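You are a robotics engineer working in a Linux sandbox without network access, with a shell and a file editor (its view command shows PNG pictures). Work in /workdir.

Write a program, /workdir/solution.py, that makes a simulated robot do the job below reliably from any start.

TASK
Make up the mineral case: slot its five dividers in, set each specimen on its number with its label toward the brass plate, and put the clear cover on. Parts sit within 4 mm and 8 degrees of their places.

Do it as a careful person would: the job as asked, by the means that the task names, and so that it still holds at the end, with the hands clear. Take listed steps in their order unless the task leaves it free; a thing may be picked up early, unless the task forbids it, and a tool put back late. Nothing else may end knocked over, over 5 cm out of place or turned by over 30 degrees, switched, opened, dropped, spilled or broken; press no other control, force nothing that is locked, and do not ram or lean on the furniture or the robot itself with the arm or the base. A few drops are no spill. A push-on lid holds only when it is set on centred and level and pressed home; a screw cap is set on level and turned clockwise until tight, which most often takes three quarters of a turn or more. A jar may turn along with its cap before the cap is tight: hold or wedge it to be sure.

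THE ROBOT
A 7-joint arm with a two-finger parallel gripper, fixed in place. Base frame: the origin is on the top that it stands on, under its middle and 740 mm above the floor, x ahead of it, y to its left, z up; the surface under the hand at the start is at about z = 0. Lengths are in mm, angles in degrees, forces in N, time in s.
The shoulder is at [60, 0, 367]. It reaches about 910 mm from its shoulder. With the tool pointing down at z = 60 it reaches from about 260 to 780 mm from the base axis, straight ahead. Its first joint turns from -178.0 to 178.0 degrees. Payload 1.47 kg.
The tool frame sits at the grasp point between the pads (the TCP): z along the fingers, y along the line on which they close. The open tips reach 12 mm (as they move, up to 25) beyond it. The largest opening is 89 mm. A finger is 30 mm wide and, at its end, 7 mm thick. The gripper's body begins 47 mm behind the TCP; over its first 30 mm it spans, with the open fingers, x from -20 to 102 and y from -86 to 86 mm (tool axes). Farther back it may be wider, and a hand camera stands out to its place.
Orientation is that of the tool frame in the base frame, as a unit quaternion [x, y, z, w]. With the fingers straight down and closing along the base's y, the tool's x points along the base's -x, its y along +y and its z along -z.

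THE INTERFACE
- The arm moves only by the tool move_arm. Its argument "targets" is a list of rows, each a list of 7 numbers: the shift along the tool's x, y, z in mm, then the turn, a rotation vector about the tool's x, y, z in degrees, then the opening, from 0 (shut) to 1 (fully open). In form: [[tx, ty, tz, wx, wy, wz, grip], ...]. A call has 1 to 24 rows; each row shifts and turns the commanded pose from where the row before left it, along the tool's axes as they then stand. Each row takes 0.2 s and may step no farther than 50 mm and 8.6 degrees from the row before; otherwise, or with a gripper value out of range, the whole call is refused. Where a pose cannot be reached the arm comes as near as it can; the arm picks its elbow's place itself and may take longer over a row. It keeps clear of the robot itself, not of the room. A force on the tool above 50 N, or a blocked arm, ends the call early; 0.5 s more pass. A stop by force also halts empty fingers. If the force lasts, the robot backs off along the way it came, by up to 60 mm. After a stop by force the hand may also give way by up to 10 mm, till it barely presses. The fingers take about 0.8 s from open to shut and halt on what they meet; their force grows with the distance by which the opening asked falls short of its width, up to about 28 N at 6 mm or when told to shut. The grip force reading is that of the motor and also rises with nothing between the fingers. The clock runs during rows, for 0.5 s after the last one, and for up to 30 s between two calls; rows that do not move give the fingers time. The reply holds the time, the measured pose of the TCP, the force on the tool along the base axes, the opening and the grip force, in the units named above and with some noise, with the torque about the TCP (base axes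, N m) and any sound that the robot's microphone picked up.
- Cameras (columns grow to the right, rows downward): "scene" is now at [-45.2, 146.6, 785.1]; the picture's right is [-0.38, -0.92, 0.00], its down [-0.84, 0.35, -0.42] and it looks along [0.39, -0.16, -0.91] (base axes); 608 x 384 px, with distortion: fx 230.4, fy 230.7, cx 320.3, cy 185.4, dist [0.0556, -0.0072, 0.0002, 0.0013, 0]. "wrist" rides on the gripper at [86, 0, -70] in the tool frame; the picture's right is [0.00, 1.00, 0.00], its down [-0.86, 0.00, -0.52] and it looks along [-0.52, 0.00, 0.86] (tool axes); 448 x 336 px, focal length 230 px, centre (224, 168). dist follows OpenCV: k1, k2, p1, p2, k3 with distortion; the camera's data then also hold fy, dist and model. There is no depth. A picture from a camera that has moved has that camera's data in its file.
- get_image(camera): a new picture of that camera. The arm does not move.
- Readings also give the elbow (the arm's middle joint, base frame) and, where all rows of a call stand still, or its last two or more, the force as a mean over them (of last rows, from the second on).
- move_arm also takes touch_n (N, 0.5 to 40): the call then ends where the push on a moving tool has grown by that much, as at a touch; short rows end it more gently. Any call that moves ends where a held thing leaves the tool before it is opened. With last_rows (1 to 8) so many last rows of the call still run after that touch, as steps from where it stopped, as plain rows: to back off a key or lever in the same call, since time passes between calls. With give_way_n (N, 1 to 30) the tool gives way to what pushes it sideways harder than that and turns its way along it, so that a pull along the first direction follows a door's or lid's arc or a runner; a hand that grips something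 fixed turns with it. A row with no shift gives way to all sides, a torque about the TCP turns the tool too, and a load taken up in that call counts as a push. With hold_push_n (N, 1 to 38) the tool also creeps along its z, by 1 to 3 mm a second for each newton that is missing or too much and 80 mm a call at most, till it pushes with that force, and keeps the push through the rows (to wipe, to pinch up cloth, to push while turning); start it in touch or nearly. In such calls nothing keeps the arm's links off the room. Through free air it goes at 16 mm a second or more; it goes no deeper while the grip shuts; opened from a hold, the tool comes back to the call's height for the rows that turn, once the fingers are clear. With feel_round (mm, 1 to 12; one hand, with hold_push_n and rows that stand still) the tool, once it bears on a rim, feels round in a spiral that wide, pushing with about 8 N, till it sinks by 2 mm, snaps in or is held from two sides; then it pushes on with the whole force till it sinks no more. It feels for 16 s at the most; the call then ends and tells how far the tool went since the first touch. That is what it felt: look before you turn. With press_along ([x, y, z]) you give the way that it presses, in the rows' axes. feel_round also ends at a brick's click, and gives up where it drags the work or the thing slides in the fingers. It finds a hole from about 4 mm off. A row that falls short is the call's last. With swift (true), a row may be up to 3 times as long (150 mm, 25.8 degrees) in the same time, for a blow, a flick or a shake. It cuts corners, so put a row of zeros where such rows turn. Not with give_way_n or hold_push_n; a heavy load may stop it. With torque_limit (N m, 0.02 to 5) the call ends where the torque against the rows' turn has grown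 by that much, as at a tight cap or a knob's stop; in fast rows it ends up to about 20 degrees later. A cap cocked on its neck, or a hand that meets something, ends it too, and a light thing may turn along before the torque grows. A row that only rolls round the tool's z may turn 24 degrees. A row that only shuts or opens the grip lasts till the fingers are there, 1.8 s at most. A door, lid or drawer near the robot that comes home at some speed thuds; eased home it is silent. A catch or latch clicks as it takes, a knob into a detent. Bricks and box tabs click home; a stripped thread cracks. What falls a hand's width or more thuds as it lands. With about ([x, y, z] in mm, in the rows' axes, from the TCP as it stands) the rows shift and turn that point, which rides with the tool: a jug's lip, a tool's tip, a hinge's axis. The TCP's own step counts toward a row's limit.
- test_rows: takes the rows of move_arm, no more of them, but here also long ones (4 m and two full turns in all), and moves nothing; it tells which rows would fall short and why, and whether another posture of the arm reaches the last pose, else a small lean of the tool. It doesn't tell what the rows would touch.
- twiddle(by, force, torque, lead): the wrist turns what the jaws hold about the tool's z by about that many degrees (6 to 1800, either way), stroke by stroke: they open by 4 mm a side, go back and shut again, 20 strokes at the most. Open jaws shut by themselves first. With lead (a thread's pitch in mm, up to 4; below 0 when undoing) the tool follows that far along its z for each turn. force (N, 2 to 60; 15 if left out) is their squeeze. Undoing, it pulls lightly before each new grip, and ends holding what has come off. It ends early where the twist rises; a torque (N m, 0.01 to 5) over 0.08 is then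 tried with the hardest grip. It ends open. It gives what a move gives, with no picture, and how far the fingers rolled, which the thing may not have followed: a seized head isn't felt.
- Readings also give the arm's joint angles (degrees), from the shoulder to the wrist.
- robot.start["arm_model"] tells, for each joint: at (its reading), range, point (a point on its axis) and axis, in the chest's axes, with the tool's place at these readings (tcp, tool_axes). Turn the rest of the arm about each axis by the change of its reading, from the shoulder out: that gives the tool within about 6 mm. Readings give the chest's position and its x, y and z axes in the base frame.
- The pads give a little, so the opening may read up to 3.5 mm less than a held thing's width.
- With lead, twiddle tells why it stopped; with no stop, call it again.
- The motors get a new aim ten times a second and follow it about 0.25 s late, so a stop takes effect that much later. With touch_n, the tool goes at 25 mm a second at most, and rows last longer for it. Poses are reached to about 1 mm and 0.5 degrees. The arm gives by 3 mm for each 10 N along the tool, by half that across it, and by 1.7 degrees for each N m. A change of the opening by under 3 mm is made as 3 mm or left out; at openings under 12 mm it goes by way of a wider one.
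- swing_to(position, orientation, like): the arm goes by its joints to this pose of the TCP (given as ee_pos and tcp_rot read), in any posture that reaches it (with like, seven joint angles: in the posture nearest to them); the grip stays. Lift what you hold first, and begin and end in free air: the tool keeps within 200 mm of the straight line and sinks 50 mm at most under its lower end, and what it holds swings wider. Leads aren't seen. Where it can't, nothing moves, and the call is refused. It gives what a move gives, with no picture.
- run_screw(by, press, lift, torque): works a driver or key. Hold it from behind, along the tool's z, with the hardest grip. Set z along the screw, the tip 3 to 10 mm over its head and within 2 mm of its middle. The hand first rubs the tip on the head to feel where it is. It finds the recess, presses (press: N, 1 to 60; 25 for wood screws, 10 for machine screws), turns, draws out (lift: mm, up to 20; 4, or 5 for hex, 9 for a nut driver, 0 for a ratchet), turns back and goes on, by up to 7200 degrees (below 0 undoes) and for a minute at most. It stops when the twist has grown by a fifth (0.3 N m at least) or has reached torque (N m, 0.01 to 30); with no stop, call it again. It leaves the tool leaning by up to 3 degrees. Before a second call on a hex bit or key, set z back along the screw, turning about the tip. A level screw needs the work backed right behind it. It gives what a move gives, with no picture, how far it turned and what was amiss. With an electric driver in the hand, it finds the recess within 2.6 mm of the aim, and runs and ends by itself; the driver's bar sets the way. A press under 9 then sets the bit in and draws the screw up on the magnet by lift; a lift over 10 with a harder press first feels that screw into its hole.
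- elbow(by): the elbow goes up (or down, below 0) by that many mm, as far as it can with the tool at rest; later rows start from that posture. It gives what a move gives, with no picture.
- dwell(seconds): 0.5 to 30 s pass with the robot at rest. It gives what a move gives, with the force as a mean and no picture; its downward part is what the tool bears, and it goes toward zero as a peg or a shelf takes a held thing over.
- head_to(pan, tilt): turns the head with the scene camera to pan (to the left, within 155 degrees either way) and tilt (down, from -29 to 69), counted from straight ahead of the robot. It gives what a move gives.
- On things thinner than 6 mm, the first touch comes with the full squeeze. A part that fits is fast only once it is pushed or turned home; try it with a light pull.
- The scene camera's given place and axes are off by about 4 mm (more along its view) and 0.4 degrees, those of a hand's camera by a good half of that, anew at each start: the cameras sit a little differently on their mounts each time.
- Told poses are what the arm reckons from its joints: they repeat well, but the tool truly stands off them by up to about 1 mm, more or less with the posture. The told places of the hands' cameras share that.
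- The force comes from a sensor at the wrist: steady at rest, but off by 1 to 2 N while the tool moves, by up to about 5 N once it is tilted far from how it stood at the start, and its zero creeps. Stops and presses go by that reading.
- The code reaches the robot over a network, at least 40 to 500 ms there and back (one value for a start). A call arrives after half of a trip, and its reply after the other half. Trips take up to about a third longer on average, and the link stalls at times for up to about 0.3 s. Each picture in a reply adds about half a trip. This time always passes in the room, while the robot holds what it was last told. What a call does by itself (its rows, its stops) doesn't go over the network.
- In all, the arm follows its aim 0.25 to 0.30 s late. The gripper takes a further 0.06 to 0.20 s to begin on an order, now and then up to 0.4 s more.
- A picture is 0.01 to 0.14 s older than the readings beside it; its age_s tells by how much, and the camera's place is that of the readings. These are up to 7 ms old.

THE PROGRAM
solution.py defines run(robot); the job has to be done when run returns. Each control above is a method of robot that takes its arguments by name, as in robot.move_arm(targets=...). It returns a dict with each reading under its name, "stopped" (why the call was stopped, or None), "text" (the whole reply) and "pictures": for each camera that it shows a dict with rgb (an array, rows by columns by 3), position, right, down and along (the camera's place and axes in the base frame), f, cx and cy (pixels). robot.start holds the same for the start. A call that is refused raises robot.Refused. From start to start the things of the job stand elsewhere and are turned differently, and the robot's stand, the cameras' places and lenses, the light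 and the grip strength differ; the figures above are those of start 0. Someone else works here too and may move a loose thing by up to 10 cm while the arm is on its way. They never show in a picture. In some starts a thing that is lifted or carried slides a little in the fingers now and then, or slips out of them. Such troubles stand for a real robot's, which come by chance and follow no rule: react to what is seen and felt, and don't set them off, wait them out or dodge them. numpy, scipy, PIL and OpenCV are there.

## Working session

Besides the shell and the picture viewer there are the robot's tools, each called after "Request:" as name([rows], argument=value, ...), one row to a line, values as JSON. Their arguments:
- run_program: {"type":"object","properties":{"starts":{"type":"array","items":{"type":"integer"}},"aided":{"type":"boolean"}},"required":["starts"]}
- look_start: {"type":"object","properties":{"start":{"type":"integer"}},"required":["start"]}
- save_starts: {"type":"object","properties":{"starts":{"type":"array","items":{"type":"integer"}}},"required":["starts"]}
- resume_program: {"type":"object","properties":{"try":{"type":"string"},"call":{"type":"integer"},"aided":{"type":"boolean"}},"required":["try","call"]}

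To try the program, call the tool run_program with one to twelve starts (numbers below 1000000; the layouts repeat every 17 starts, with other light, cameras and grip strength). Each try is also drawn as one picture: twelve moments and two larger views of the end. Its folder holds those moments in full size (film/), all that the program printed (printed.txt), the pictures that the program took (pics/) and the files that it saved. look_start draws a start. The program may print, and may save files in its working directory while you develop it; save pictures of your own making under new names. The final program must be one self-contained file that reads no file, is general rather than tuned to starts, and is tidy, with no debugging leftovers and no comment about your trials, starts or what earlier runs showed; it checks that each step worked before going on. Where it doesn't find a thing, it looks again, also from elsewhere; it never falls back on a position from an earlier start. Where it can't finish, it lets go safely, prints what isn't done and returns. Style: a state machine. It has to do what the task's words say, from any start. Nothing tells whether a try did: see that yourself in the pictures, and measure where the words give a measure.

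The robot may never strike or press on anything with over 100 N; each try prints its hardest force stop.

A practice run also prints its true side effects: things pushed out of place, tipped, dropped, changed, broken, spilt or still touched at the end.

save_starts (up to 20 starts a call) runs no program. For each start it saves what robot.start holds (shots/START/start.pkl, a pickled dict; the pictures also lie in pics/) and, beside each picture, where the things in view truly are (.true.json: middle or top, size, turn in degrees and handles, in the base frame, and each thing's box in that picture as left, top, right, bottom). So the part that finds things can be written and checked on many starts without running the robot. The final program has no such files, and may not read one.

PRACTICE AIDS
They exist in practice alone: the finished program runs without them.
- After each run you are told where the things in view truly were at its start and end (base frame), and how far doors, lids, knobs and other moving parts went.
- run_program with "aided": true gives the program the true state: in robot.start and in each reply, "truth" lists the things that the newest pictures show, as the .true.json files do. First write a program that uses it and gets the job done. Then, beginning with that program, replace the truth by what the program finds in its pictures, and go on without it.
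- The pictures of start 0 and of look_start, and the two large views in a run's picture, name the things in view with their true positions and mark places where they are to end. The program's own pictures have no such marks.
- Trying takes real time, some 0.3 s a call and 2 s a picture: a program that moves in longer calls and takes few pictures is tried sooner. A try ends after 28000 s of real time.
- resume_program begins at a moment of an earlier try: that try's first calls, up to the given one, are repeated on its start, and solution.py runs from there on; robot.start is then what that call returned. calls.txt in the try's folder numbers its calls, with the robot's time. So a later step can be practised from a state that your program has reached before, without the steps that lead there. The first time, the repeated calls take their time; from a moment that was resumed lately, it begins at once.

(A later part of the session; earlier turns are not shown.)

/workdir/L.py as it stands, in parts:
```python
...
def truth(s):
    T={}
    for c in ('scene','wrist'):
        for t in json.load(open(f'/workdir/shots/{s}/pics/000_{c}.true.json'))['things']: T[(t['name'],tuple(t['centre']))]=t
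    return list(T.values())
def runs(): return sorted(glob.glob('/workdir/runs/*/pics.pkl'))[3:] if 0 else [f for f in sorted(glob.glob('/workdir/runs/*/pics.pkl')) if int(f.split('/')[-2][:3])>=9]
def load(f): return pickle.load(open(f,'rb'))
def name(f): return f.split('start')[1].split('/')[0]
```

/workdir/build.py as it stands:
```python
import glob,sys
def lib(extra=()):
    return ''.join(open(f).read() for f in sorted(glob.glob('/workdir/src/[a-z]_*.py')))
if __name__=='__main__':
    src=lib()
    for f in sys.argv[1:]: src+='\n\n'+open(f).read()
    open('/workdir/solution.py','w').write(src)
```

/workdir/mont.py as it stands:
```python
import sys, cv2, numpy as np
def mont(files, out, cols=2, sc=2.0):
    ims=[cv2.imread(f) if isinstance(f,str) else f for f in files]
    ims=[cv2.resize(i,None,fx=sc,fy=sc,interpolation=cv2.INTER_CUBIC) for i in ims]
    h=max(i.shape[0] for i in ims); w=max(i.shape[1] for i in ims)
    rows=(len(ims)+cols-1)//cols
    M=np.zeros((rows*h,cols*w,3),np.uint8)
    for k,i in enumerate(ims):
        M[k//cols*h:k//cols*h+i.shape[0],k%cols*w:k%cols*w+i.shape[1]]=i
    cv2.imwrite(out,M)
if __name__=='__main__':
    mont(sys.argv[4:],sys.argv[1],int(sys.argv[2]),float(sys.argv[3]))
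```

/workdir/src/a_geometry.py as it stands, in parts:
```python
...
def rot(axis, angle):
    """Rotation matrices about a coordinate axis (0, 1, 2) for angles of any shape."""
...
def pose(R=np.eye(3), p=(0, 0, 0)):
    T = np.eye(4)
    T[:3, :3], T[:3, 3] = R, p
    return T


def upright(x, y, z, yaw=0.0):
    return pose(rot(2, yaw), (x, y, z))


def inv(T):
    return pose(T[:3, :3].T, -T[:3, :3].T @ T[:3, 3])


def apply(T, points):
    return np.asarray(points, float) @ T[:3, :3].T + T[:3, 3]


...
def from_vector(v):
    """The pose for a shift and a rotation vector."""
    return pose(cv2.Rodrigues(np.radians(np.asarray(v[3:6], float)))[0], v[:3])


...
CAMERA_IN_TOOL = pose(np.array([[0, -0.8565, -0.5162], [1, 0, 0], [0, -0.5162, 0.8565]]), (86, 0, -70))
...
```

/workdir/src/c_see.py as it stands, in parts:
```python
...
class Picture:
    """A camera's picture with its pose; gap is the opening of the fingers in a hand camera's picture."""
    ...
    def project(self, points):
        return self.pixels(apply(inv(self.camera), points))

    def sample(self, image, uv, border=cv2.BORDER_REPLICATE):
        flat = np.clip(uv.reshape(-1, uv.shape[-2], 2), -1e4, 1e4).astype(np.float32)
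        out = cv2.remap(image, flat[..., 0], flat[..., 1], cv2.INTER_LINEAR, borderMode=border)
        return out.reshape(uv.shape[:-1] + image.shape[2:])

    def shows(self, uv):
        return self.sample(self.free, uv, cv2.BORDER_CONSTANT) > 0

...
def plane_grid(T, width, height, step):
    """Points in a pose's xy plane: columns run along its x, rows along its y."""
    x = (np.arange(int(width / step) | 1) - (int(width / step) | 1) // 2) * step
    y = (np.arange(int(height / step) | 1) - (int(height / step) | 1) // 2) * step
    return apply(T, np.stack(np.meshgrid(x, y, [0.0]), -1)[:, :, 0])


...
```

```bash
cd /workdir && cat src/c_see.py src/m_arm.py collect.py devwrap.py L.py
```

```text
# ---------------------------------------------------------------- pictures

# What the fingers hide in the hand camera's picture: boxes of x, y (from the pad's face) and z (from the tip).
FINGER_BOXES = (((-16, -1, -14), (16, 8, 1)), ((-16, -1, -50), (16, 15, -11)), ((-18, -9, -75), (18, 24, -45)),
                ((-12, 0, -85), (12, 55, -55)))


def corners(low, high):
    return np.array([(x, y, z) for x in (low[0], high[0]) for y in (low[1], high[1]) for z in (low[2], high[2])], float)


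class Picture:
    """A camera's picture with its pose; gap is the opening of the fingers in a hand camera's picture."""

    def __init__(self, data, mount=np.eye(4), gap=None):
        self.data, self.gap = data, gap
        right, along = unit(np.asarray(data['right'], float)), unit(np.asarray(data['along'], float))
        axes = Rotation.from_matrix(np.stack([right, data['down'], along], 1)).as_matrix()
        self.told = pose(axes, data['position'])
        self.camera = self.told @ mount
        self.log = np.log(np.asarray(data['rgb'], np.float32) + 6)
        self.light = np.log(np.asarray(data['rgb'], np.float32).mean(2) + 6)
        self.free = np.ones(self.light.shape, np.uint8)
        if gap is not None:
            for side in (1, -1):
                for low, high in FINGER_BOXES:
                    box = (corners(low, high) + (0, gap / 2, tip_reach(gap))) * (1, side, 1)
                    outline = self.pixels(apply(inv(CAMERA_IN_TOOL @ mount), box))
                    cv2.fillConvexPoly(self.free, cv2.convexHull(np.int32(np.round(outline))), 0)
            self.free = cv2.erode(self.free, np.ones((5, 5), np.uint8))

    @property
    def eye(self):
        return self.camera[:3, 3]

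    def pixels(self, local):
        """Pixel coordinates of points in the camera's own axes."""
        data = self.data
        depth = np.maximum(local[..., 2], 1.0)
        x, y = local[..., 0] / depth, local[..., 1] / depth
        if 'dist' in data:
            k1, k2, p1, p2, k3 = data['dist']
            r2 = np.minimum(x * x + y * y, 4)
            gain = 1 + r2 * (k1 + r2 * (k2 + r2 * k3))
            x, y = x * gain + 2 * p1 * x * y + p2 * (r2 + 2 * x * x), y * gain + p1 * (r2 + 2 * y * y) + 2 * p2 * x * y
        return np.stack([data['cx'] + data['f'] * x, data['cy'] + data.get('fy', data['f']) * y], -1) - 0.5

    def project(self, points):
        return self.pixels(apply(inv(self.camera), points))

    def sample(self, image, uv, border=cv2.BORDER_REPLICATE):
        flat = np.clip(uv.reshape(-1, uv.shape[-2], 2), -1e4, 1e4).astype(np.float32)
        out = cv2.remap(image, flat[..., 0], flat[..., 1], cv2.INTER_LINEAR, borderMode=border)
        return out.reshape(uv.shape[:-1] + image.shape[2:])

    def shows(self, uv):
        return self.sample(self.free, uv, cv2.BORDER_CONSTANT) > 0

    def flatten(self, grid, room=None):
        """The logarithms of the colours at a grid of points, and which of the points are in view."""
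        uv = self.project(grid)
        seen = self.shows(uv)
        if room is not None:
            seen &= ~room.hidden(self.eye, grid)
        return self.sample(self.log, uv), seen


def plane_grid(T, width, height, step):
    """Points in a pose's xy plane: columns run along its x, rows along its y."""
    x = (np.arange(int(width / step) | 1) - (int(width / step) | 1) // 2) * step
    y = (np.arange(int(height / step) | 1) - (int(height / step) | 1) // 2) * step
    return apply(T, np.stack(np.meshgrid(x, y, [0.0]), -1)[:, :, 0])


def rectangle(x0, y0, x1, y1):
    """Sides of a rectangle, each with the inside to its left."""
    return [((x0, y0), (x1, y0)), ((x1, y0), (x1, y1)), ((x1, y1), (x0, y1)), ((x0, y1), (x0, y0))]


def slopes(channel, seen, blur, strong):
    """The direction in which a channel rises, of length near 1 at clear edges, as an image of x and y."""
    smooth = cv2.GaussianBlur(channel, (0, 0), blur)
    g = np.stack([cv2.Sobel(smooth, cv2.CV_32F, 1, 0), cv2.Sobel(smooth, cv2.CV_32F, 0, 1)], -1) / 8
    inner = cv2.erode(seen.astype(np.uint8), np.ones((5, 5), np.uint8))
    return g / np.sqrt((g ** 2).sum(-1, keepdims=True) + strong ** 2) * inner[..., None], inner


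def outline_scores(slope, sides, yaw, step):
    """At every place, how well the channel rises to the left of these sides, turned by yaw (1 at best)."""
    turn = rot(2, yaw)[:2, :2]
    half = int(np.abs(np.reshape(sides, (-1, 2)) @ turn.T).max() / step) + 2
    kernel, count = np.zeros((2 * half + 1, 2 * half + 1, 2), np.float32), 0
    for a, b in np.array(sides, float):
        n = int(np.linalg.norm(b - a) / step) + 1
        points = np.rint((a + (b - a) * (np.arange(n)[:, None] + 0.5) / n) @ turn.T / step).astype(int) + half
        np.add.at(kernel, (points[:, 1], points[:, 0]), turn @ unit(np.array([a[1] - b[1], b[0] - a[0]])))
        count += n
    return sum(cv2.filter2D(slope[..., k], -1, kernel[..., k] / count, borderType=cv2.BORDER_CONSTANT) for k in (0, 1))


def find_bench(pictures):
    """The bench's frame from the outline of its mat, which is bluer than the wood around it: (score, pose)."""
    step = 8.0
    grid = plane_grid(upright(300, 0, -4), 1700, 2100, step)
    total, count = 0, 0
    for picture in pictures:
        colour, seen = picture.flatten(grid)
        seen &= ~PLATE.hides(picture.eye, grid)
        slope, inner = slopes(colour[..., 2] - colour[..., 0], seen, 1.0, 0.04)
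        total, count = total + slope, count + inner
    slope = (total / np.maximum(count, 1)[..., None]).astype(np.float32)
    sides = rectangle(-450, -170, 450, 170)
    sides[2:3] = [((450, 170), (210, 170)), ((-210, 170), (-450, 170))]

    def best_at(yaw):
        robot = -grid @ rot(2, yaw)
        allowed = (np.abs(robot[..., 0]) < WALL_SIDE - 80) & (robot[..., 1] < -150) & (robot[..., 1] > BENCH_FRONT - 80)
        score = np.where(allowed, outline_scores(slope, sides, yaw, step), -1)
        at = np.unravel_index(np.argmax(score), score.shape)
        return score[at], yaw, at

    _, yaw, _ = max(map(best_at, np.arange(-180, 180, 2.5)))
    score, yaw, at = max(map(best_at, yaw + np.arange(-2, 2.1, 0.5)))
    return score, upright(*grid[at], yaw)


# ---------------------------------------------------------------- moving the arm


class Setback(Exception):
    """A step did not work out; the state machine looks again and retries."""


class Arm:
    """The robot's arm with its latest readings."""

    def __init__(self, robot):
        self.robot = robot
        self.mount = np.eye(4)
        self.grip = 1.0
        self.read(robot.start)

    def read(self, reply):
        self.T = pose(Rotation.from_quat(reply['tcp_rot']).as_matrix(), reply['ee_pos'])
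        self.q = np.array(reply['joint angles'], float)
        self.gap = float(reply['finger_gap'])
        self.force = np.array(reply['wrist_force'], float)
        self.torque = np.array(reply['wrist_torque'], float)
        self.stopped = reply['stopped']

    def picture(self):
        return Picture(self.robot.get_image(camera='wrist')['pictures']['wrist'], self.mount, self.gap)

    def swing(self, q):
        T = tool_pose(q)
        try:
            self.read(self.robot.swing_to(position=T[:3, 3].tolist(), like=q.tolist(),
                                          orientation=Rotation.from_matrix(T[:3, :3]).as_quat().tolist()))
        except self.robot.Refused as refusal:
            raise Setback(f'swing refused: {refusal}') from None
        if self.stopped:
            raise Setback(f'swing stopped: {self.stopped}')

    def rows(self, T, step=40.0, turn=7.0):
        """Rows that lead straight from the present pose to T."""
        move = inv(self.T) @ T
        spin = turn_of(move)
        count = int(np.ceil(max(np.linalg.norm(move[:3, 3]) / step, np.linalg.norm(spin) / turn, 1e-3)))
        back = Rotation.from_rotvec(-np.outer(np.arange(count) / count, spin), degrees=True)
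        return [[*shift, *(spin / count).tolist(), self.grip] for shift in back.apply(move[:3, 3] / count).tolist()]

    def line(self, T, step=40.0, turn=7.0, **options):
        """Goes straight to T; returns why it stopped early, or None."""
        rows = self.rows(T, step, turn)
        for first in range(0, len(rows), 24):
            self.read(self.robot.move_arm(targets=rows[first:first + 24], **options))
            if self.stopped:
                break
        return self.stopped

    def open_to(self, gap):
        self.grip = float(np.clip(gap / FULL_OPENING, 0, 1))
        self.read(self.robot.move_arm(targets=[[0, 0, 0, 0, 0, 0, self.grip]]))

    def travel(self, room, goal, load=None):
        way = room.route(self.q, goal, self.gap, load)
        if way is None:
            raise Setback('no free way')
        for q in way:
            self.swing(q)


def viewpoints(room, target, distance, gap, leans=(31, 15, 0), yaws=range(0, 360, 20), near=None):
    """Postures from which the hand camera sees a point from about this distance, easiest first: (cost, angles)."""
    sight = apply(pose(CAMERA_IN_TOOL[:3, :3]), unit(np.array([0, -0.1, 1])))
    found = []
    for rank, lean in enumerate(leans):
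        for yaw in yaws:
            R = tool_down(yaw, lean)
            eye = target - distance * R @ sight
            T = pose(R, eye - R @ CAMERA_IN_TOOL[:3, 3])
            around = target + 28 * np.array([(1, 0, 0), (-1, 0, 0), (0, 1, 0), (0, -1, 0)])
            if room.clearance_at(T, gap, 10) > 6 and not room.hidden(eye, around).any():
                best = room.posture([T], near)
                if best is not None:
                    found.append((best[0] + 0.6 * rank, best[1]))
    return sorted(found, key=lambda view: view[0])
import pickle, time
def run(robot):
    arm=Arm(robot); pics=[]; known={}
    def learn(tr):
        for t in tr:
            key=t['name']
            if key=='short divider':
                key=next((k for k,v in known.items() if v['name']==key and np.linalg.norm(np.subtract(v['centre'],t['centre']))<10),key+str(len(known)))
            known[key]=t
    learn(robot.start['truth'])
    P=robot.start['pictures']
    sc,B=find_bench([Picture(P['scene']),Picture(P['wrist'],gap=89)])
    B[2,3]=known['mineral case']['foot_top_z'][0]
    room=Room(B)
    def shot(tag):
        g=robot.get_image(camera='wrist'); learn(g['truth']); pics.append(dict(tag=tag,pic=g['pictures']['wrist'],gap=arm.gap,T=arm.T,q=arm.q,truth=g['truth']))
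    def view(tag,target,d,**kw):
        t=time.time(); V=viewpoints(room,np.array(target,float),d,arm.gap,near=arm.q,**kw); t=time.time()-t
        for c,q in V[:4]:
            try: arm.travel(room,q)
            except Setback as e: log(tag,e,q); continue
            shot(tag); log(tag,len(V),'%.1f %.1fs'%(c,t),q); return True
        log(tag,'NONE',len(V))
    arm.line(raised(arm.T,max(0,320-arm.T[2,3])))
    for u in (-340,0,340):
        view('survey',apply(B,(u,-10,0)),470,leans=(31,20,42,10))
    for k,t in known.items():
        if 'leaflet' not in k:
            s=np.array(t['size'])/2; room.things[k]=Box(upright(*t['centre'],t['yaw']),-s,s)
    rng=np.random.default_rng(int(abs(arm.T[0,3]*1000)))
    c=known['mineral case']
    for y in (0,90,180,270):
        view('case',np.array(c['centre']),215,leans=(25,10) if y%180==0 else (5,20),yaws=c['yaw']+y+np.array([0,-20,20]))
    for k,t in list(known.items()):
        if 'leaflet' in k or k=='mineral case': continue
        c=np.array(t['centre']); big='cover' in k or 'long' in k
        view(k,c,260 if big else 185,leans=(31,15,45,0))
        if 'short' in k and rng.random()<.5: continue
        view(k,c,210 if big else 150,leans=(0,15,-15),yaws=t['yaw']+rng.permutation(4)[:3]*90)
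        if 'specimen' in k and c[0]>330 and rng.random()<.5:
            for y in (0,90): view('side '+k,c,165,leans=(-42,-32),yaws=t['yaw']+y+np.array([0,180]))
    if 'case cover' not in known:
        for d,l in ((330,(31,20)),(270,(10,0))): view('coverguess',apply(B,(370,130,50)),d,leans=l)
    pickle.dump(dict(pics=pics,known=known,B=B,start=P),open('pics.pkl','wb'))
import pickle as _pickle, time as _time
_LOG=open('log.txt','w'); np.set_printoptions(precision=1,suppress=True,linewidth=220)
def log(*a): print(*a,file=_LOG,flush=True)
class _Spy:
    def __init__(s,r): s.r=r; s.start=r.start; s.Refused=r.Refused; s.rec=[('start',{},r.start)]; s.n=0; s.f=open('trace.txt','w')
    def __getattr__(s,name):
        def call(**kw):
            try: o=getattr(s.r,name)(**kw)
            except s.Refused as e:
                print('   REFUSED',name,e,file=s.f,flush=True); raise
            s.n+=1; s.rec.append((name,kw,o))
            if 'ee_pos' in o: print(s.n,name,o['t'],o['ee_pos'],'q',np.round(o['joint angles']).astype(int).tolist(),'F',o['wrist_force'],o['wrist_torque'],'gap',o['finger_gap'],o['grasp_force'],(o['stopped'] or '')[:90],[l for l in o['text'].split('\n') if 'sound' in l or 'hear' in l] or '',file=s.f,flush=True)
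            else: print(s.n,name,o['text'][:200],file=s.f,flush=True)
            return o
        return call
_run=run
def run(robot):
    global SPY
    SPY=_Spy(robot)
    try: _run(SPY)
    finally: _pickle.dump(SPY.rec,open('rec.pkl','wb'))
import build, pickle, json, glob, sys, time
exec(compile(build.lib(),'lib','exec'))
from mont import mont
np.set_printoptions(precision=2,suppress=True,linewidth=200)
def show(colour): return np.clip(np.exp(colour)-6,0,255).astype(np.uint8)[::-1,:,::-1].copy()
def truth(s):
    T={}
    for c in ('scene','wrist'):
        for t in json.load(open(f'/workdir/shots/{s}/pics/000_{c}.true.json'))['things']: T[(t['name'],tuple(t['centre']))]=t
    return list(T.values())
def runs(): return sorted(glob.glob('/workdir/runs/*/pics.pkl'))[3:] if 0 else [f for f in sorted(glob.glob('/workdir/runs/*/pics.pkl')) if int(f.split('/')[-2][:3])>=9]
def load(f): return pickle.load(open(f,'rb'))
def name(f): return f.split('start')[1].split('/')[0]
```

```bash
cd /workdir && cat t2.py mont.py t1.py; ls runs; ls view | head -50; cat shots/0/pics/000_scene.true.json | head -60
```

```text
from L import *
def digits(P,C,pitch=48.):
    out={}
    for k in range(10):
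        c=np.array([(k%5-2)*pitch,(0.5-k//5)*pitch,0])
        for it in range(2):
            g=plane_grid(C@pose(p=c),38,38,0.4); uv=P.project(g)
            if not P.shows(uv).all(): break
            I=np.exp(P.sample(P.light,uv)); bg=cv2.morphologyEx(I,cv2.MORPH_CLOSE,np.ones((25,25)))
            ink=1-I/bg; top=np.percentile(ink,92); w=np.clip((ink/top-.3)/.4,0,1)
            m=(g*w[...,None]).sum((0,1))/w.sum(); c=apply(inv(C),m)
        else: out[k]=P.project(m[None])[0]
    return out
RES={}
for f in runs():
    D=load(f); t=D['known']['mineral case']; C=upright(*t['centre'][:2],t['foot_top_z'][0]+6,t['yaw'])@pose(p=(0,6,0))
    Ps=[Picture(p['pic'],gap=p['gap']) for p in D['pics'] if p['tag']=='case']
    obs=[digits(P,C) for P in Ps]
    base=np.array([[(k%5-2)*48,(0.5-k//5)*48,0] for k in range(10)],float)
    def res(x):
        M=from_vector(x[:6]); pts=apply(C,base+np.c_[x[7:27].reshape(10,2),np.full(10,x[6])]); r=[]
        for i,(P,o) in enumerate(zip(Ps,obs)):
            P.camera=P.told@M; ks=list(o); 
            if ks: r.append(((P.project(pts[ks]+x[27+3*i:30+3*i])-np.array([o[k] for k in ks]))/0.15).ravel())
        return np.concatenate(r+[x[:3]/2.5,x[3:6]/.25,x[27:]/.3])
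    s=least_squares(res,np.zeros(27+3*len(Ps)),loss='soft_l1'); x=s.x
    n=2*sum(map(len,obs)); pts=base+np.c_[x[7:27].reshape(10,2),np.full(10,x[6])]
    cov=np.sqrt(np.diag(np.linalg.inv(s.jac.T@s.jac)))
    print(name(f),[len(o) for o in obs],'rms %.2f'%(0.15*np.sqrt((s.fun[:n]**2).mean())),x[:7],'sd',cov[:7],'shift',np.abs(x[27:]).max().round(2))
    RES[f]=(from_vector(x[:6]),C,pts,x[27:].reshape(-1,3))
    q=pts[:,:2]-pts[:,:2].mean(0); a=np.arctan2((q[:,1]*q[:,0]).sum(),(q[:,0]**2).sum()); q=q@rot(2,np.degrees(a))[:2,:2]; print('    ',np.degrees(a).round(2),pts.mean(0),(q-base[:,:2]).T.ravel().round(1))
pickle.dump(RES,open('cal.pkl','wb'))
import sys, cv2, numpy as np
def mont(files, out, cols=2, sc=2.0):
    ims=[cv2.imread(f) if isinstance(f,str) else f for f in files]
    ims=[cv2.resize(i,None,fx=sc,fy=sc,interpolation=cv2.INTER_CUBIC) for i in ims]
    h=max(i.shape[0] for i in ims); w=max(i.shape[1] for i in ims)
    rows=(len(ims)+cols-1)//cols
    M=np.zeros((rows*h,cols*w,3),np.uint8)
    for k,i in enumerate(ims):
        M[k//cols*h:k//cols*h+i.shape[0],k%cols*w:k%cols*w+i.shape[1]]=i
    cv2.imwrite(out,M)
if __name__=='__main__':
    mont(sys.argv[4:],sys.argv[1],int(sys.argv[2]),float(sys.argv[3]))
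from L import *
D=pickle.load(open('runs/011_start42/pics.pkl','rb')); room=Room(D['B']); print(D['B'][:3,3],yaw_of(D['B']))
rec=pickle.load(open('runs/011_start42/rec.pkl','rb'))
for i,(n,kw,o) in enumerate(rec):
    if o.get('stopped'):
        print(o['text'][-420:]); q=np.array(o['joint angles']); T=tool_pose(q); S=hand_spheres(89); P=apply(T,S[:,:3])
        for nm,d in (('fixed',room.fixed_distance(P)),('stand',stand_distance(P))):
            d=d-S[:,3]; print(nm,d.min(),S[d.argmin()],P[d.argmin()])
        print(kw, rec[i-2][2]['joint angles'])
ims=[show(Picture(p['pic'],gap=89).flatten(plane_grid(D['B'],1400,1000,2.4))[0]) for p in D['pics'] if p['tag']=='survey']
for im in ims:
    for w,h,v in ((1200,798,-21),(900,340,0)):
        c=np.array(im.shape[1::-1])/2; cv2.rectangle(im,np.int32(c+np.array([-w/2,-h/2-v])/2.4),np.int32(c+np.array([w/2,h/2-v])/2.4),(0,0,255),1)
mont(ims,'view/a.png',3,1)
002_start1
003_start16
004_start16
005_start0
006_start0
006_start5
006_start9
007_start16
009_start35
010_start35
011_start34
011_start36
011_start37
011_start38
011_start39
011_start40
011_start41
011_start42
a.png
b.png
m_a.png
m_b.png
m_c.png
{"time_s": 0.0, "things": [{"name": "mineral case", "centre": [224.0, 26.0, 9.0], "size": [273.0, 141.0, 19.0], "yaw": -93.0, "tilt": 0, "foot_top_z": [0.0, 19.0], "box": [281, 174, 352, 231]}, {"name": "short divider", "centre": [413.0, 94.0, 9.0], "size": [99.0, 3.0, 18.0], "yaw": 0.0, "tilt": 0, "foot_top_z": [0.0, 18.0]}, {"name": "short divider", "centre": [408.0, 66.0, 9.0], "size": [99.0, 3.0, 18.0], "yaw": -2.0, "tilt": 0, "foot_top_z": [0.0, 18.0]}, {"name": "short divider", "centre": [414.0, -2.0, 9.0], "size": [99.0, 3.0, 18.0], "yaw": -8.0, "tilt": 0, "foot_top_z": [0.0, 18.0]}, {"name": "short divider", "centre": [406.0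, -115.0, 9.0], "size": [99.0, 3.0, 18.0], "yaw": -3.0, "tilt": 0, "foot_top_z": [0.0, 18.0], "box": [336, 145, 343, 160]}, {"name": "long divider", "centre": [335.0, 4.0, 9.0], "size": [243.0, 3.0, 18.0], "yaw": -90.0, "tilt": 0, "foot_top_z": [0.0, 18.0], "box": [286, 162, 346, 186]}, {"name": "gypsum specimen", "centre": [320.0, 374.0, 18.0], "size": [42.0, 42.0, 37.0], "yaw": 73.0, "tilt": 0, "foot_top_z": [0.0, 37.0], "box": [213, 211, 227, 220]}, {"name": "fluorite specimen", "centre": [81.0, 297.0, 17.0], "size": [42.0, 42.0, 34.0], "yaw": -156.0, "tilt": 0, "foot_top_z": [0.0, 34.0], "box": [251, 261, 271, 282]}, {"name": "apatite specimen", "centre": [360.0, 178.0, 18.0], "size": [42.0, 42.0, 37.0], "yaw": 149.0, "tilt": 0, "foot_top_z": [0.0, 37.0], "box": [264, 178, 279, 191]}, {"name": "feldspar specimen", "centre": [385.0, -179.0, 18.0], "size": [42.0, 42.0, 37.0], "yaw": 42.0, "tilt": 0, "foot_top_z": [0.0, 37.0], "box": [347, 142, 361, 156]}, {"name": "quartz specimen", "centre": [168.0, 440.0, 19.0], "size": [42.0, 42.0, 39.0], "yaw": -51.0, "tilt": 0, "foot_top_z": [0.0, 39.0], "box": [199, 254, 220, 274]}, {"name": "topaz specimen", "centre": [296.0, 300.0, 19.0], "size": [42.0, 42.0, 38.0], "yaw": -89.0, "tilt": 0, "foot_top_z": [0.0, 38.0], "box": [237, 204, 251, 220]}, {"name": "corundum specimen", "centre": [403.0, 405.0, 18.0], "size": [42.0, 42.0, 36.0], "yaw": 73.0, "tilt": 0, "foot_top_z": [0.0, 36.0]}, {"name": "diamond specimen", "centre": [493.0, 291.0, 17.0], "size": [42.0, 42.0, 34.0], "yaw": -119.0, "tilt": 0, "foot_top_z": [0.0, 33.0], "box": [225, 160, 240, 172]}, {"name": "case cover", "centre": [371.0, -326.0, 33.0], "size": [263.0, 119.0, 66.0], "yaw": -2.0, "tilt": 0, "foot_top_z": [0.0, 66.0], "box": [369, 122, 415, 164]}]}
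```

View /workdir/start0/pics/000_scene.png

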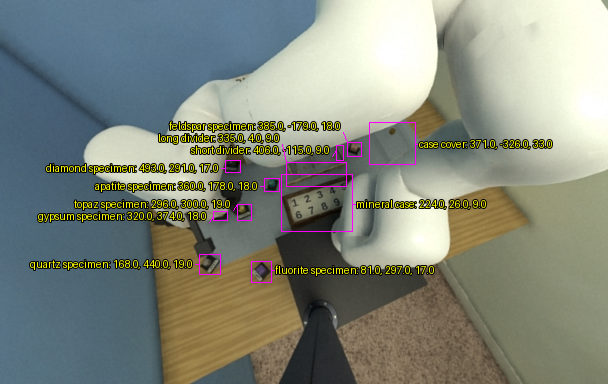

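```bash
cd /workdir && cat > t3.py <<'E'
from L import *
D=load('runs/009_start35/pics.pkl')
ims=[p['pic']['rgb'][:,:,::-1].copy() for p in D['pics'] if p['tag']=='case']
mont(ims,'view/a.png',2,2)
print(D['known']['mineral case'])
for p in D['pics']: print(p['tag'],end='; ')
E
python3 t3.py
```

```text
{'name': 'mineral case', 'centre': [257.0, -208.0, 2.0], 'size': [273.0, 141.0, 19.0], 'yaw': -89.0, 'tilt': 0, 'foot_top_z': [-7.0, 12.0]}
survey; survey; survey; case; case; case; case; short divider1; short divider1; short divider2; short divider3; short divider3; short divider4; short divider4; long divider; long divider; talc specimen; talc specimen; gypsum specimen; gypsum specimen; calcite specimen; calcite specimen; fluorite specimen; fluorite specimen; apatite specimen; apatite specimen; feldspar specimen; feldspar specimen; quartz specimen; quartz specimen; topaz specimen; topaz specimen; corundum specimen; corundum specimen; diamond specimen; diamond specimen; 
```

View /workdir/view/a.png

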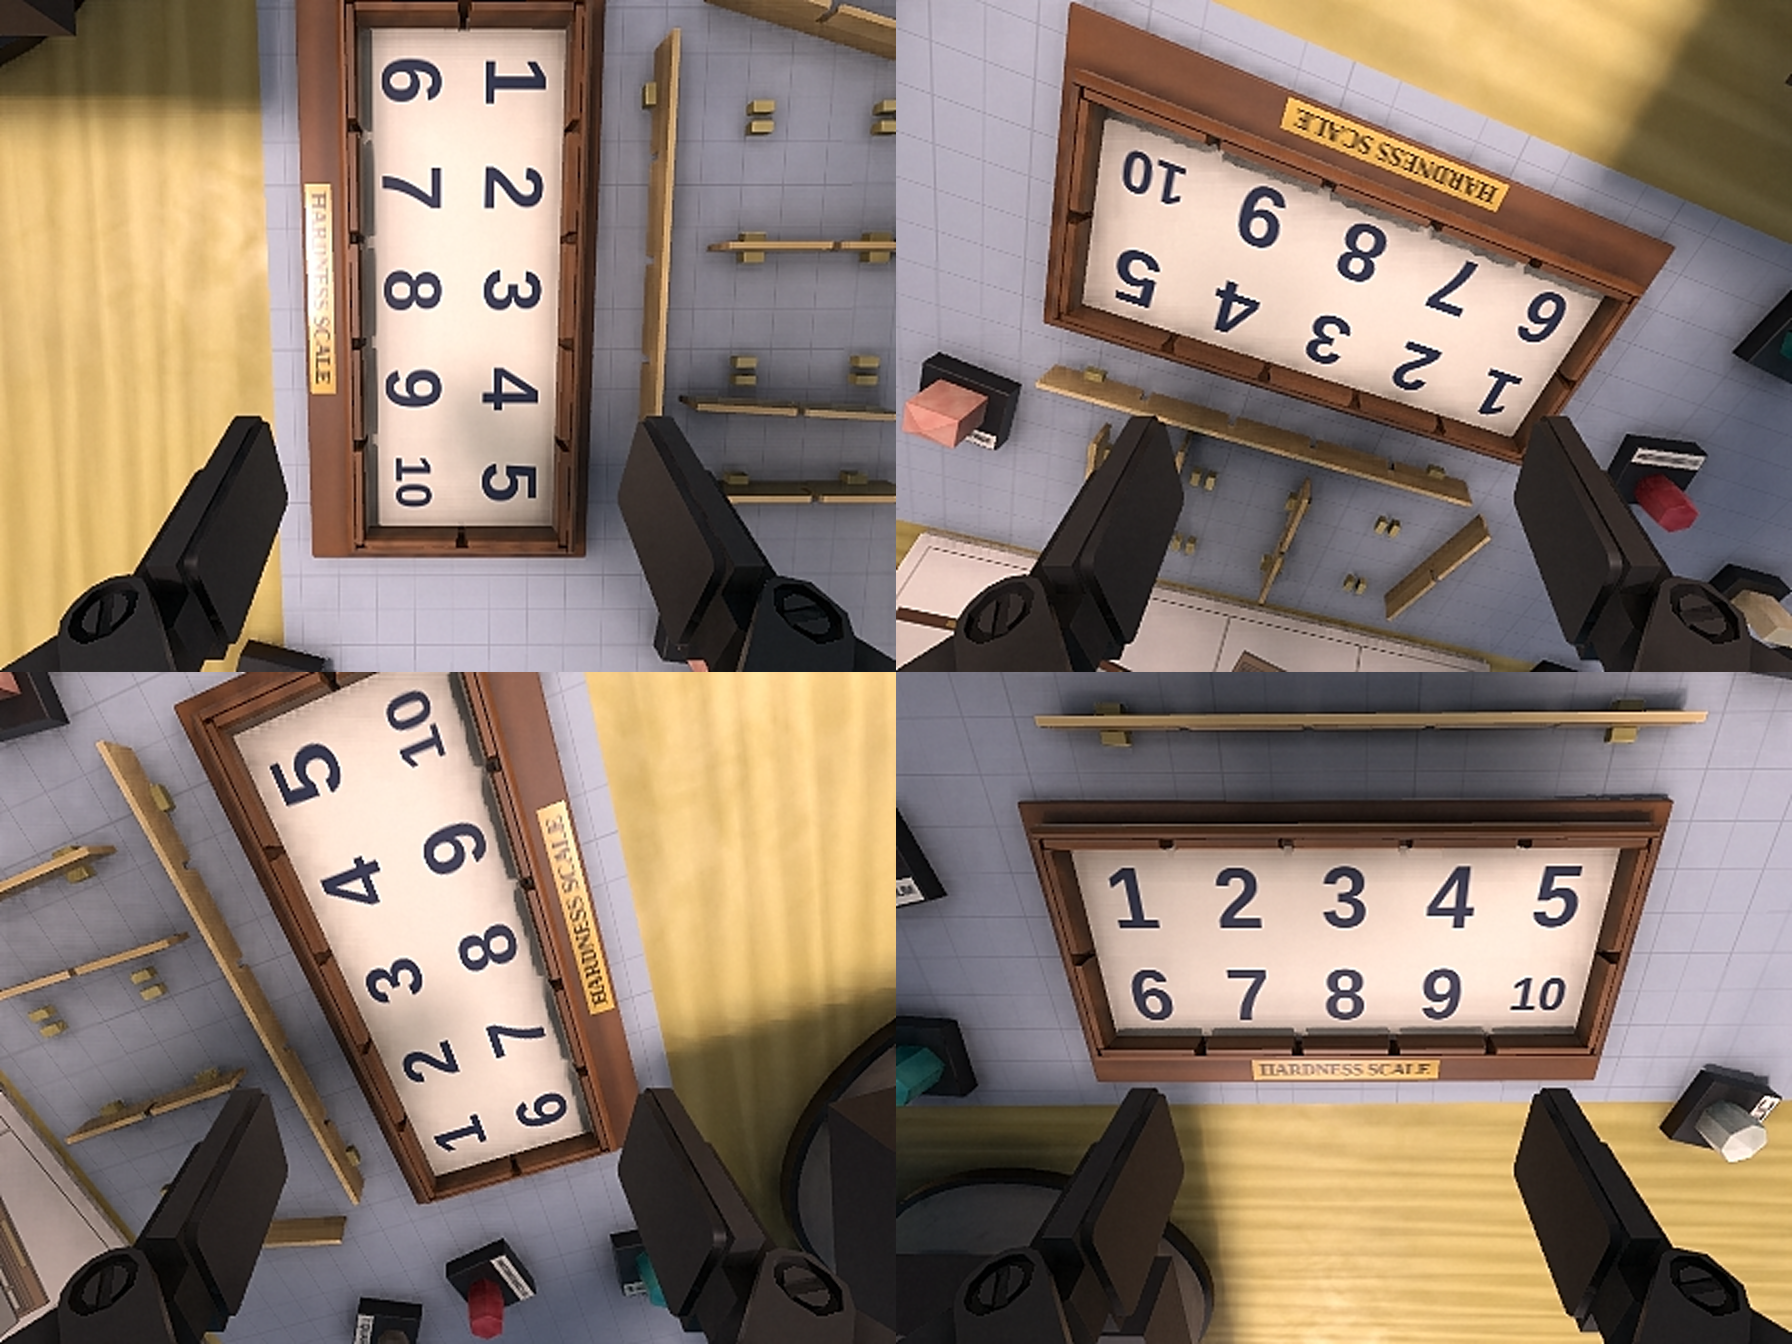

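```bash
cd /workdir && cat > t2.py <<'E'
from L import *
def digits(P,C,pitch=48.,dbg=None):
    g=plane_grid(C,260,116,0.4); uv=P.project(g); seen=P.shows(uv)
    I=np.exp(P.sample(P.light,uv))-6
    bg=cv2.morphologyEx(cv2.GaussianBlur(I,(0,0),2),cv2.MORPH_CLOSE,cv2.getStructuringElement(cv2.MORPH_ELLIPSE,(35,35)))
    ink=1-I/(bg+1); 
    n,lab,st,cen=cv2.connectedComponentsWithStats(((ink>0.3)|~seen).astype(np.uint8))
    loc=apply(inv(C),g); out={}
    for k in range(10):
        c=np.array([(k%5-2)*pitch,(0.5-k//5)*pitch])
        ids=[i for i in range(1,n) if 40<st[i,4]*.16<520 and st[i,2]<90 and st[i,3]<95 and np.abs(loc[int(cen[i,1]),int(cen[i,0]),:2]-c).max()<16]
        if len(ids)!=(2 if k==9 else 1): continue
        m=cv2.dilate(np.isin(lab,ids).astype(np.uint8),np.ones((5,5)))>0
        top=np.percentile(ink[m],85); w=np.clip((ink/top-.25)/.5,0,1)*m
        p=(g*w[...,None]).sum((0,1))/w.sum(); out[k]=P.project(p[None])[0]
    if dbg is not None: dbg.append(cv2.cvtColor(np.uint8(np.clip(ink*255,0,255))[::-1],cv2.COLOR_GRAY2BGR))
    return out
RES={}
for f in runs():
    D=load(f); t=D['known']['mineral case']; C=upright(*t['centre'][:2],t['foot_top_z'][0]+6,t['yaw'])@pose(p=(0,6,0))
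    S=[p for p in D['pics'] if p['tag']=='case']
    Ps=[Picture(p['pic'],gap=p['gap']) for p in S]
    dbg=[]
    obs=[digits(P,C,dbg=dbg) for P in Ps]
    if name(f)=='35': mont(dbg,'view/a.png',2,1)
    base=np.array([[(k%5-2)*48,(0.5-k//5)*48,0] for k in range(10)],float)
    def res(x):
        M=from_vector(x[:6]); pts=apply(C,base+np.c_[x[7:27].reshape(10,2),np.full(10,x[6])]); r=[]
        for i,(P,o) in enumerate(zip(Ps,obs)):
            P.camera=P.told@M; ks=list(o); 
            if ks: r.append(((P.project(pts[ks]+x[27+3*i:30+3*i])-np.array([o[k] for k in ks]))/0.15).ravel())
        return np.concatenate(r+[x[:3]/2.5,x[3:6]/.25,x[27:]/.3])
    s=least_squares(res,np.zeros(27+3*len(Ps)),loss='soft_l1'); x=s.x
    n=2*sum(map(len,obs)); pts=base+np.c_[x[7:27].reshape(10,2),np.full(10,x[6])]
    cov=np.sqrt(np.diag(np.linalg.inv(s.jac.T@s.jac)))
    print(name(f),[len(o) for o in obs],'rms %.2f'%(0.15*np.sqrt((s.fun[:n]**2).mean())),x[:7],'sd',cov[:7],'shift',np.abs(x[27:]).max().round(2))
    RES[f]=(from_vector(x[:6]),C,pts,x[27:].reshape(-1,3))
    q=pts[:,:2]-pts[:,:2].mean(0); a=np.arctan2((q[:,1]*q[:,0]).sum(),(q[:,0]**2).sum()); q=q@rot(2,np.degrees(a))[:2,:2]; print('    ',np.degrees(a).round(2),pts.mean(0),(q-base[:,:2]).T.ravel().round(1))
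    print('     told-vs-T',[ (inv(p['T']@CAMERA_IN_TOOL)@P.told)[:3,3].round(1) for p,P in zip(S,Ps)], S[0]['pic']['f'],S[0]['pic']['cx'],S[0]['pic']['cy'],S[0]['pic'].get('dist'))
pickle.dump(RES,open('cal.pkl','wb'))
E
python3 t2.py
```

```text
35 [10, 10, 10, 10] rms 0.06 [-0.67 -0.64 -0.05 -0.04 -0.11 -0.   -0.34] sd [0.45 0.54 2.49 0.09 0.12 0.22 1.33] shift 0.37
     -0.02 [-0.28 -0.4  -0.34] [ 1.9  0.8  0.7 -0.2 -2.6  1.3  1.1 -0.3 -1.1 -1.5 -1.9 -1.3 -0.7 -1.2 -0.4  0.5  3.6  0.6  0.9 -0. ]
     told-vs-T [array([-0.4,  0.1,  1.6]), array([-0.3,  0.1,  1.1]), array([-0.1, -0.3,  1.6]), array([ 0.1, -0.2,  1. ])] 230.0 224.0 168.0 None
34 [10, 9, 10] rms 0.04 [ 1.06  0.57  0.06  0.06 -0.14 -0.02  1.7 ] sd [0.67 0.53 2.49 0.1  0.17 0.25 5.06] shift 0.21
     0.15 [-0.2 -0.1  1.7] [ 2.5  1.1  0.7 -0.5 -3.2  1.9  1.4 -0.3 -1.5 -2.1 -2.1 -1.5 -0.9 -1.3 -0.6  0.5  3.8  0.7  1.1  0.2]
     told-vs-T [array([-0. ,  0.1,  1.1]), array([-0.4,  0.1,  1.3]), array([-0.4, -0.2,  1.4])] 230.0 224.0 168.0 None
36 [10, 10, 10, 10] rms 0.02 [-2.01 -1.12 -0.11 -0.09 -0.04  0.04 -0.68] sd [0.43 0.53 2.49 0.08 0.12 0.22 1.21] shift 0.16
     -0.15 [-0.33 -0.11 -0.68] [ 0.  -0.2  0.7  0.8 -0.6 -0.6  0.1 -0.4 -0.2  0.4 -1.5 -0.9 -0.2 -0.7 -0.  -0.   3.3  0.1  0.4 -0.5]
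     told-vs-T [array([-0.,  0.,  1.]), array([ 0. , -0.1,  1.1]), array([0.2, 0.4, 1.4]), array([-0.1, -0.1,  1.1])] 230.0 224.0 168.0 None
37 [10, 10, 10, 10] rms 0.04 [-0.48  0.45  0.07 -0.23  0.2  -0.02 -0.11] sd [0.44 0.49 2.49 0.09 0.12 0.22 0.91] shift 0.12
     -0.22 [-0.41 -0.55 -0.11] [ 3.   1.2  0.8 -0.6 -3.6  2.1  1.6 -0.5 -1.6 -2.4 -2.1 -1.5 -1.  -1.3 -1.   0.7  3.8  0.9  1.2  0.2]
     told-vs-T [array([-0.2, -0.2,  1.2]), array([-0.3,  0.1,  1.1]), array([-0.5,  0.1,  1. ]), array([-0.3, -0.1,  1.4])] 230.0 224.0 168.0 None
38 [10, 10, 10, 10] rms 0.05 [-0.58  0.89  0.06 -0.17 -0.25 -0.16 -0.29] sd [0.45 0.49 2.49 0.09 0.13 0.25 0.93] shift 0.12
     0.39 [ 0.02  0.21 -0.29] [-0.8 -0.7  0.8  1.2  0.2 -1.5 -0.3 -0.4  0.3  1.4 -1.3 -0.7 -0.  -0.4  0.2 -0.4  2.9 -0.1  0.3 -0.6]
     told-vs-T [array([-0.3, -0.2,  1. ]), array([-0.4, -0.1,  1.2]), array([-0.3,  0.1,  1.3]), array([-0.2,  0. ,  1.3])] 230.0 224.0 168.0 None
39 [10, 10, 10, 10] rms 0.03 [-1.77  1.05  0.15  0.07  0.23  0.24 -0.11] sd [0.51 0.55 2.5  0.08 0.15 0.32 1.4 ] shift 0.13
     -0.02 [ 0.57  0.13 -0.11] [ 1.9  0.7  0.7 -0.2 -2.6  1.2  1.1 -0.4 -1.1 -1.4 -1.9 -1.3 -0.7 -1.1 -0.6  0.4  3.6  0.6  1.  -0. ]
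     told-vs-T [array([-0.1,  0. ,  1.6]), array([-0.4, -0.1,  1.1]), array([-0.5, -0. ,  1.2]), array([-0.2,  0.2,  0.9])] 230.0 224.0 168.0 None
40 [10, 10, 10, 9] rms 0.04 [ 1.55  0.93  0.16  0.05 -0.13 -0.04  1.19] sd [0.43 0.54 2.5  0.09 0.11 0.25 4.53] shift 0.27
     0.04 [-0.52  0.14  1.19] [ 1.7  0.6  0.7 -0.1 -2.3  1.1  1.  -0.4 -1.  -1.2 -1.9 -1.2 -0.6 -1.1 -0.5  0.4  3.5  0.5  0.9 -0.1]
     told-vs-T [array([-0.3, -0.1,  1.5]), array([-0.2,  0.2,  1. ]), array([-0.5,  0. ,  1.3]), array([-0.2, -0.1,  1.3])] 230.0 224.0 168.0 None
41 [10, 10, 10, 10] rms 0.04 [-0.56 -1.18 -0.09 -0.1  -0.24 -0.02 -0.17] sd [0.44 0.48 2.49 0.09 0.12 0.22 0.92] shift 0.11
     0.48 [-0.47  0.65 -0.17] [ 1.4  0.5  0.7  0.1 -2.1  0.8  0.8 -0.4 -0.9 -0.9 -1.9 -1.2 -0.5 -1.  -0.2  0.2  3.5  0.4  0.8 -0.1]
     told-vs-T [array([ 0. , -0.2,  1.5]), array([ 0.1, -0.1,  1.6]), array([-0.4,  0. ,  1.5]), array([-0.6, -0.2,  1.3])] 230.0 224.0 168.0 None
42 [10, 10, 10, 10] rms 0.05 [ 0.62  2.4   0.2   0.02  0.03 -0.   -1.02] sd [0.41 0.5  2.5  0.09 0.11 0.21 0.9 ] shift 0.05
     0.08 [-0.65  0.24 -1.02] [-0.8 -0.6  0.8  1.2  0.1 -1.5 -0.2 -0.4  0.2  1.3 -1.3 -0.7 -0.1 -0.4  0.1 -0.3  3.1 -0.1  0.4 -0.7]
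     told-vs-T [array([ 0.3, -0.1,  1.3]), array([-0.2,  0.1,  1.3]), array([-0.1,  0.1,  1.4]), array([-0.4,  0.2,  1.3])] 230.0 224.0 168.0 None
```

View /workdir/view/a.png

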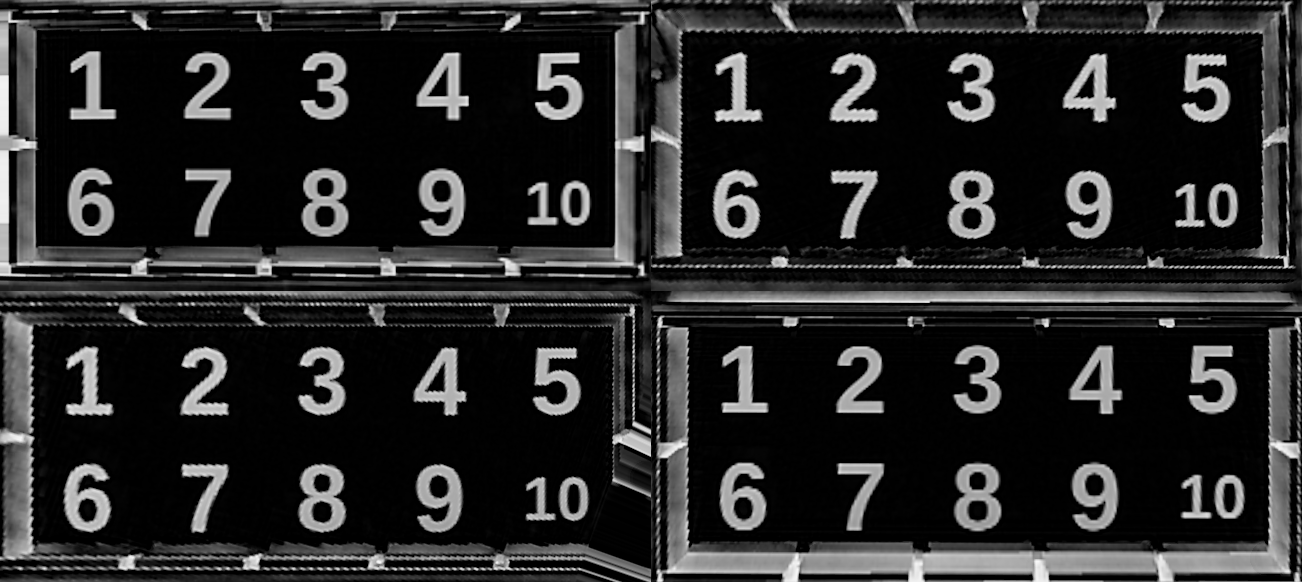

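```bash
cd /workdir && cat > t3.py <<'E'
from L import *
R=pickle.load(open('cal.pkl','rb'))
base=np.array([[(k%5-2)*48,(0.5-k//5)*48] for k in range(10)],float)
ref=None
for f,(M,C,pts,sh) in R.items():
    D=load(f); K=D['known']
    q=pts[:,:2]-pts[:,:2].mean(0); a=np.arctan2((q[:,1]*q[:,0]).sum(),(q[:,0]**2).sum()); q=q@rot(2,np.degrees(a))[:2,:2]
    sx=(q[:,0]*base[:,0]).sum()/(base[:,0]**2).sum(); sy=(q[:,1]*base[:,1]).sum()/(base[:,1]**2).sum()
    print(name(f),'sx %.4f sy %.4f'%(sx,sy),K['mineral case']['size'],K['long divider']['size'],[v['size'] for k,v in K.items() if 'short' in k][0],K.get('case cover',{}).get('size'),[v['size'] for k,v in K.items() if 'spec' in k][0],K['mineral case']['foot_top_z'])
    print('   ',(q/sx).T.ravel().round(2))
    s=pickle.load(open(f.replace('pics','rec'),'rb'))[0][2]
    T=pose(Rotation.from_quat(s['tcp_rot']).as_matrix(),s['ee_pos']); P=Picture(s['pictures']['wrist']); X=inv(T)@P.told; print('    start cam',X[:3,3],X[:3,2].round(4))
for s in range(34):
    print(s,[(t['name'][:6],t['size']) for t in truth(s) if 'case' in t['name'] or 'long' in t['name']])
E
python3 t3.py
```

```text
35 sx 0.9815 sy 0.9541 [273.0, 141.0, 19.0] [243.0, 3.0, 18.0] [99.0, 3.0, 18.0] None [42.0, 42.0, 37.0] [-7.0, 12.0]
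    [-95.9  -48.11   0.69  48.73  95.2  -96.44 -47.82  -0.35  47.74  96.27  22.5   23.13  23.77  23.23  24.02 -23.99 -20.76 -23.88 -23.53 -24.5 ]Traceback (most recent call last):
  File "/workdir/t3.py", line 11, in <module>
    s=pickle.load(open(f.replace('pics','rec'),'rb'))[0][2]
                  ~~~~^^^^^^^^^^^^^^^^^^^^^^^^^^^^^^
FileNotFoundError: [Errno 2] No such file or directory: '/workdir/runs/009_start35/rec.pkl'
```

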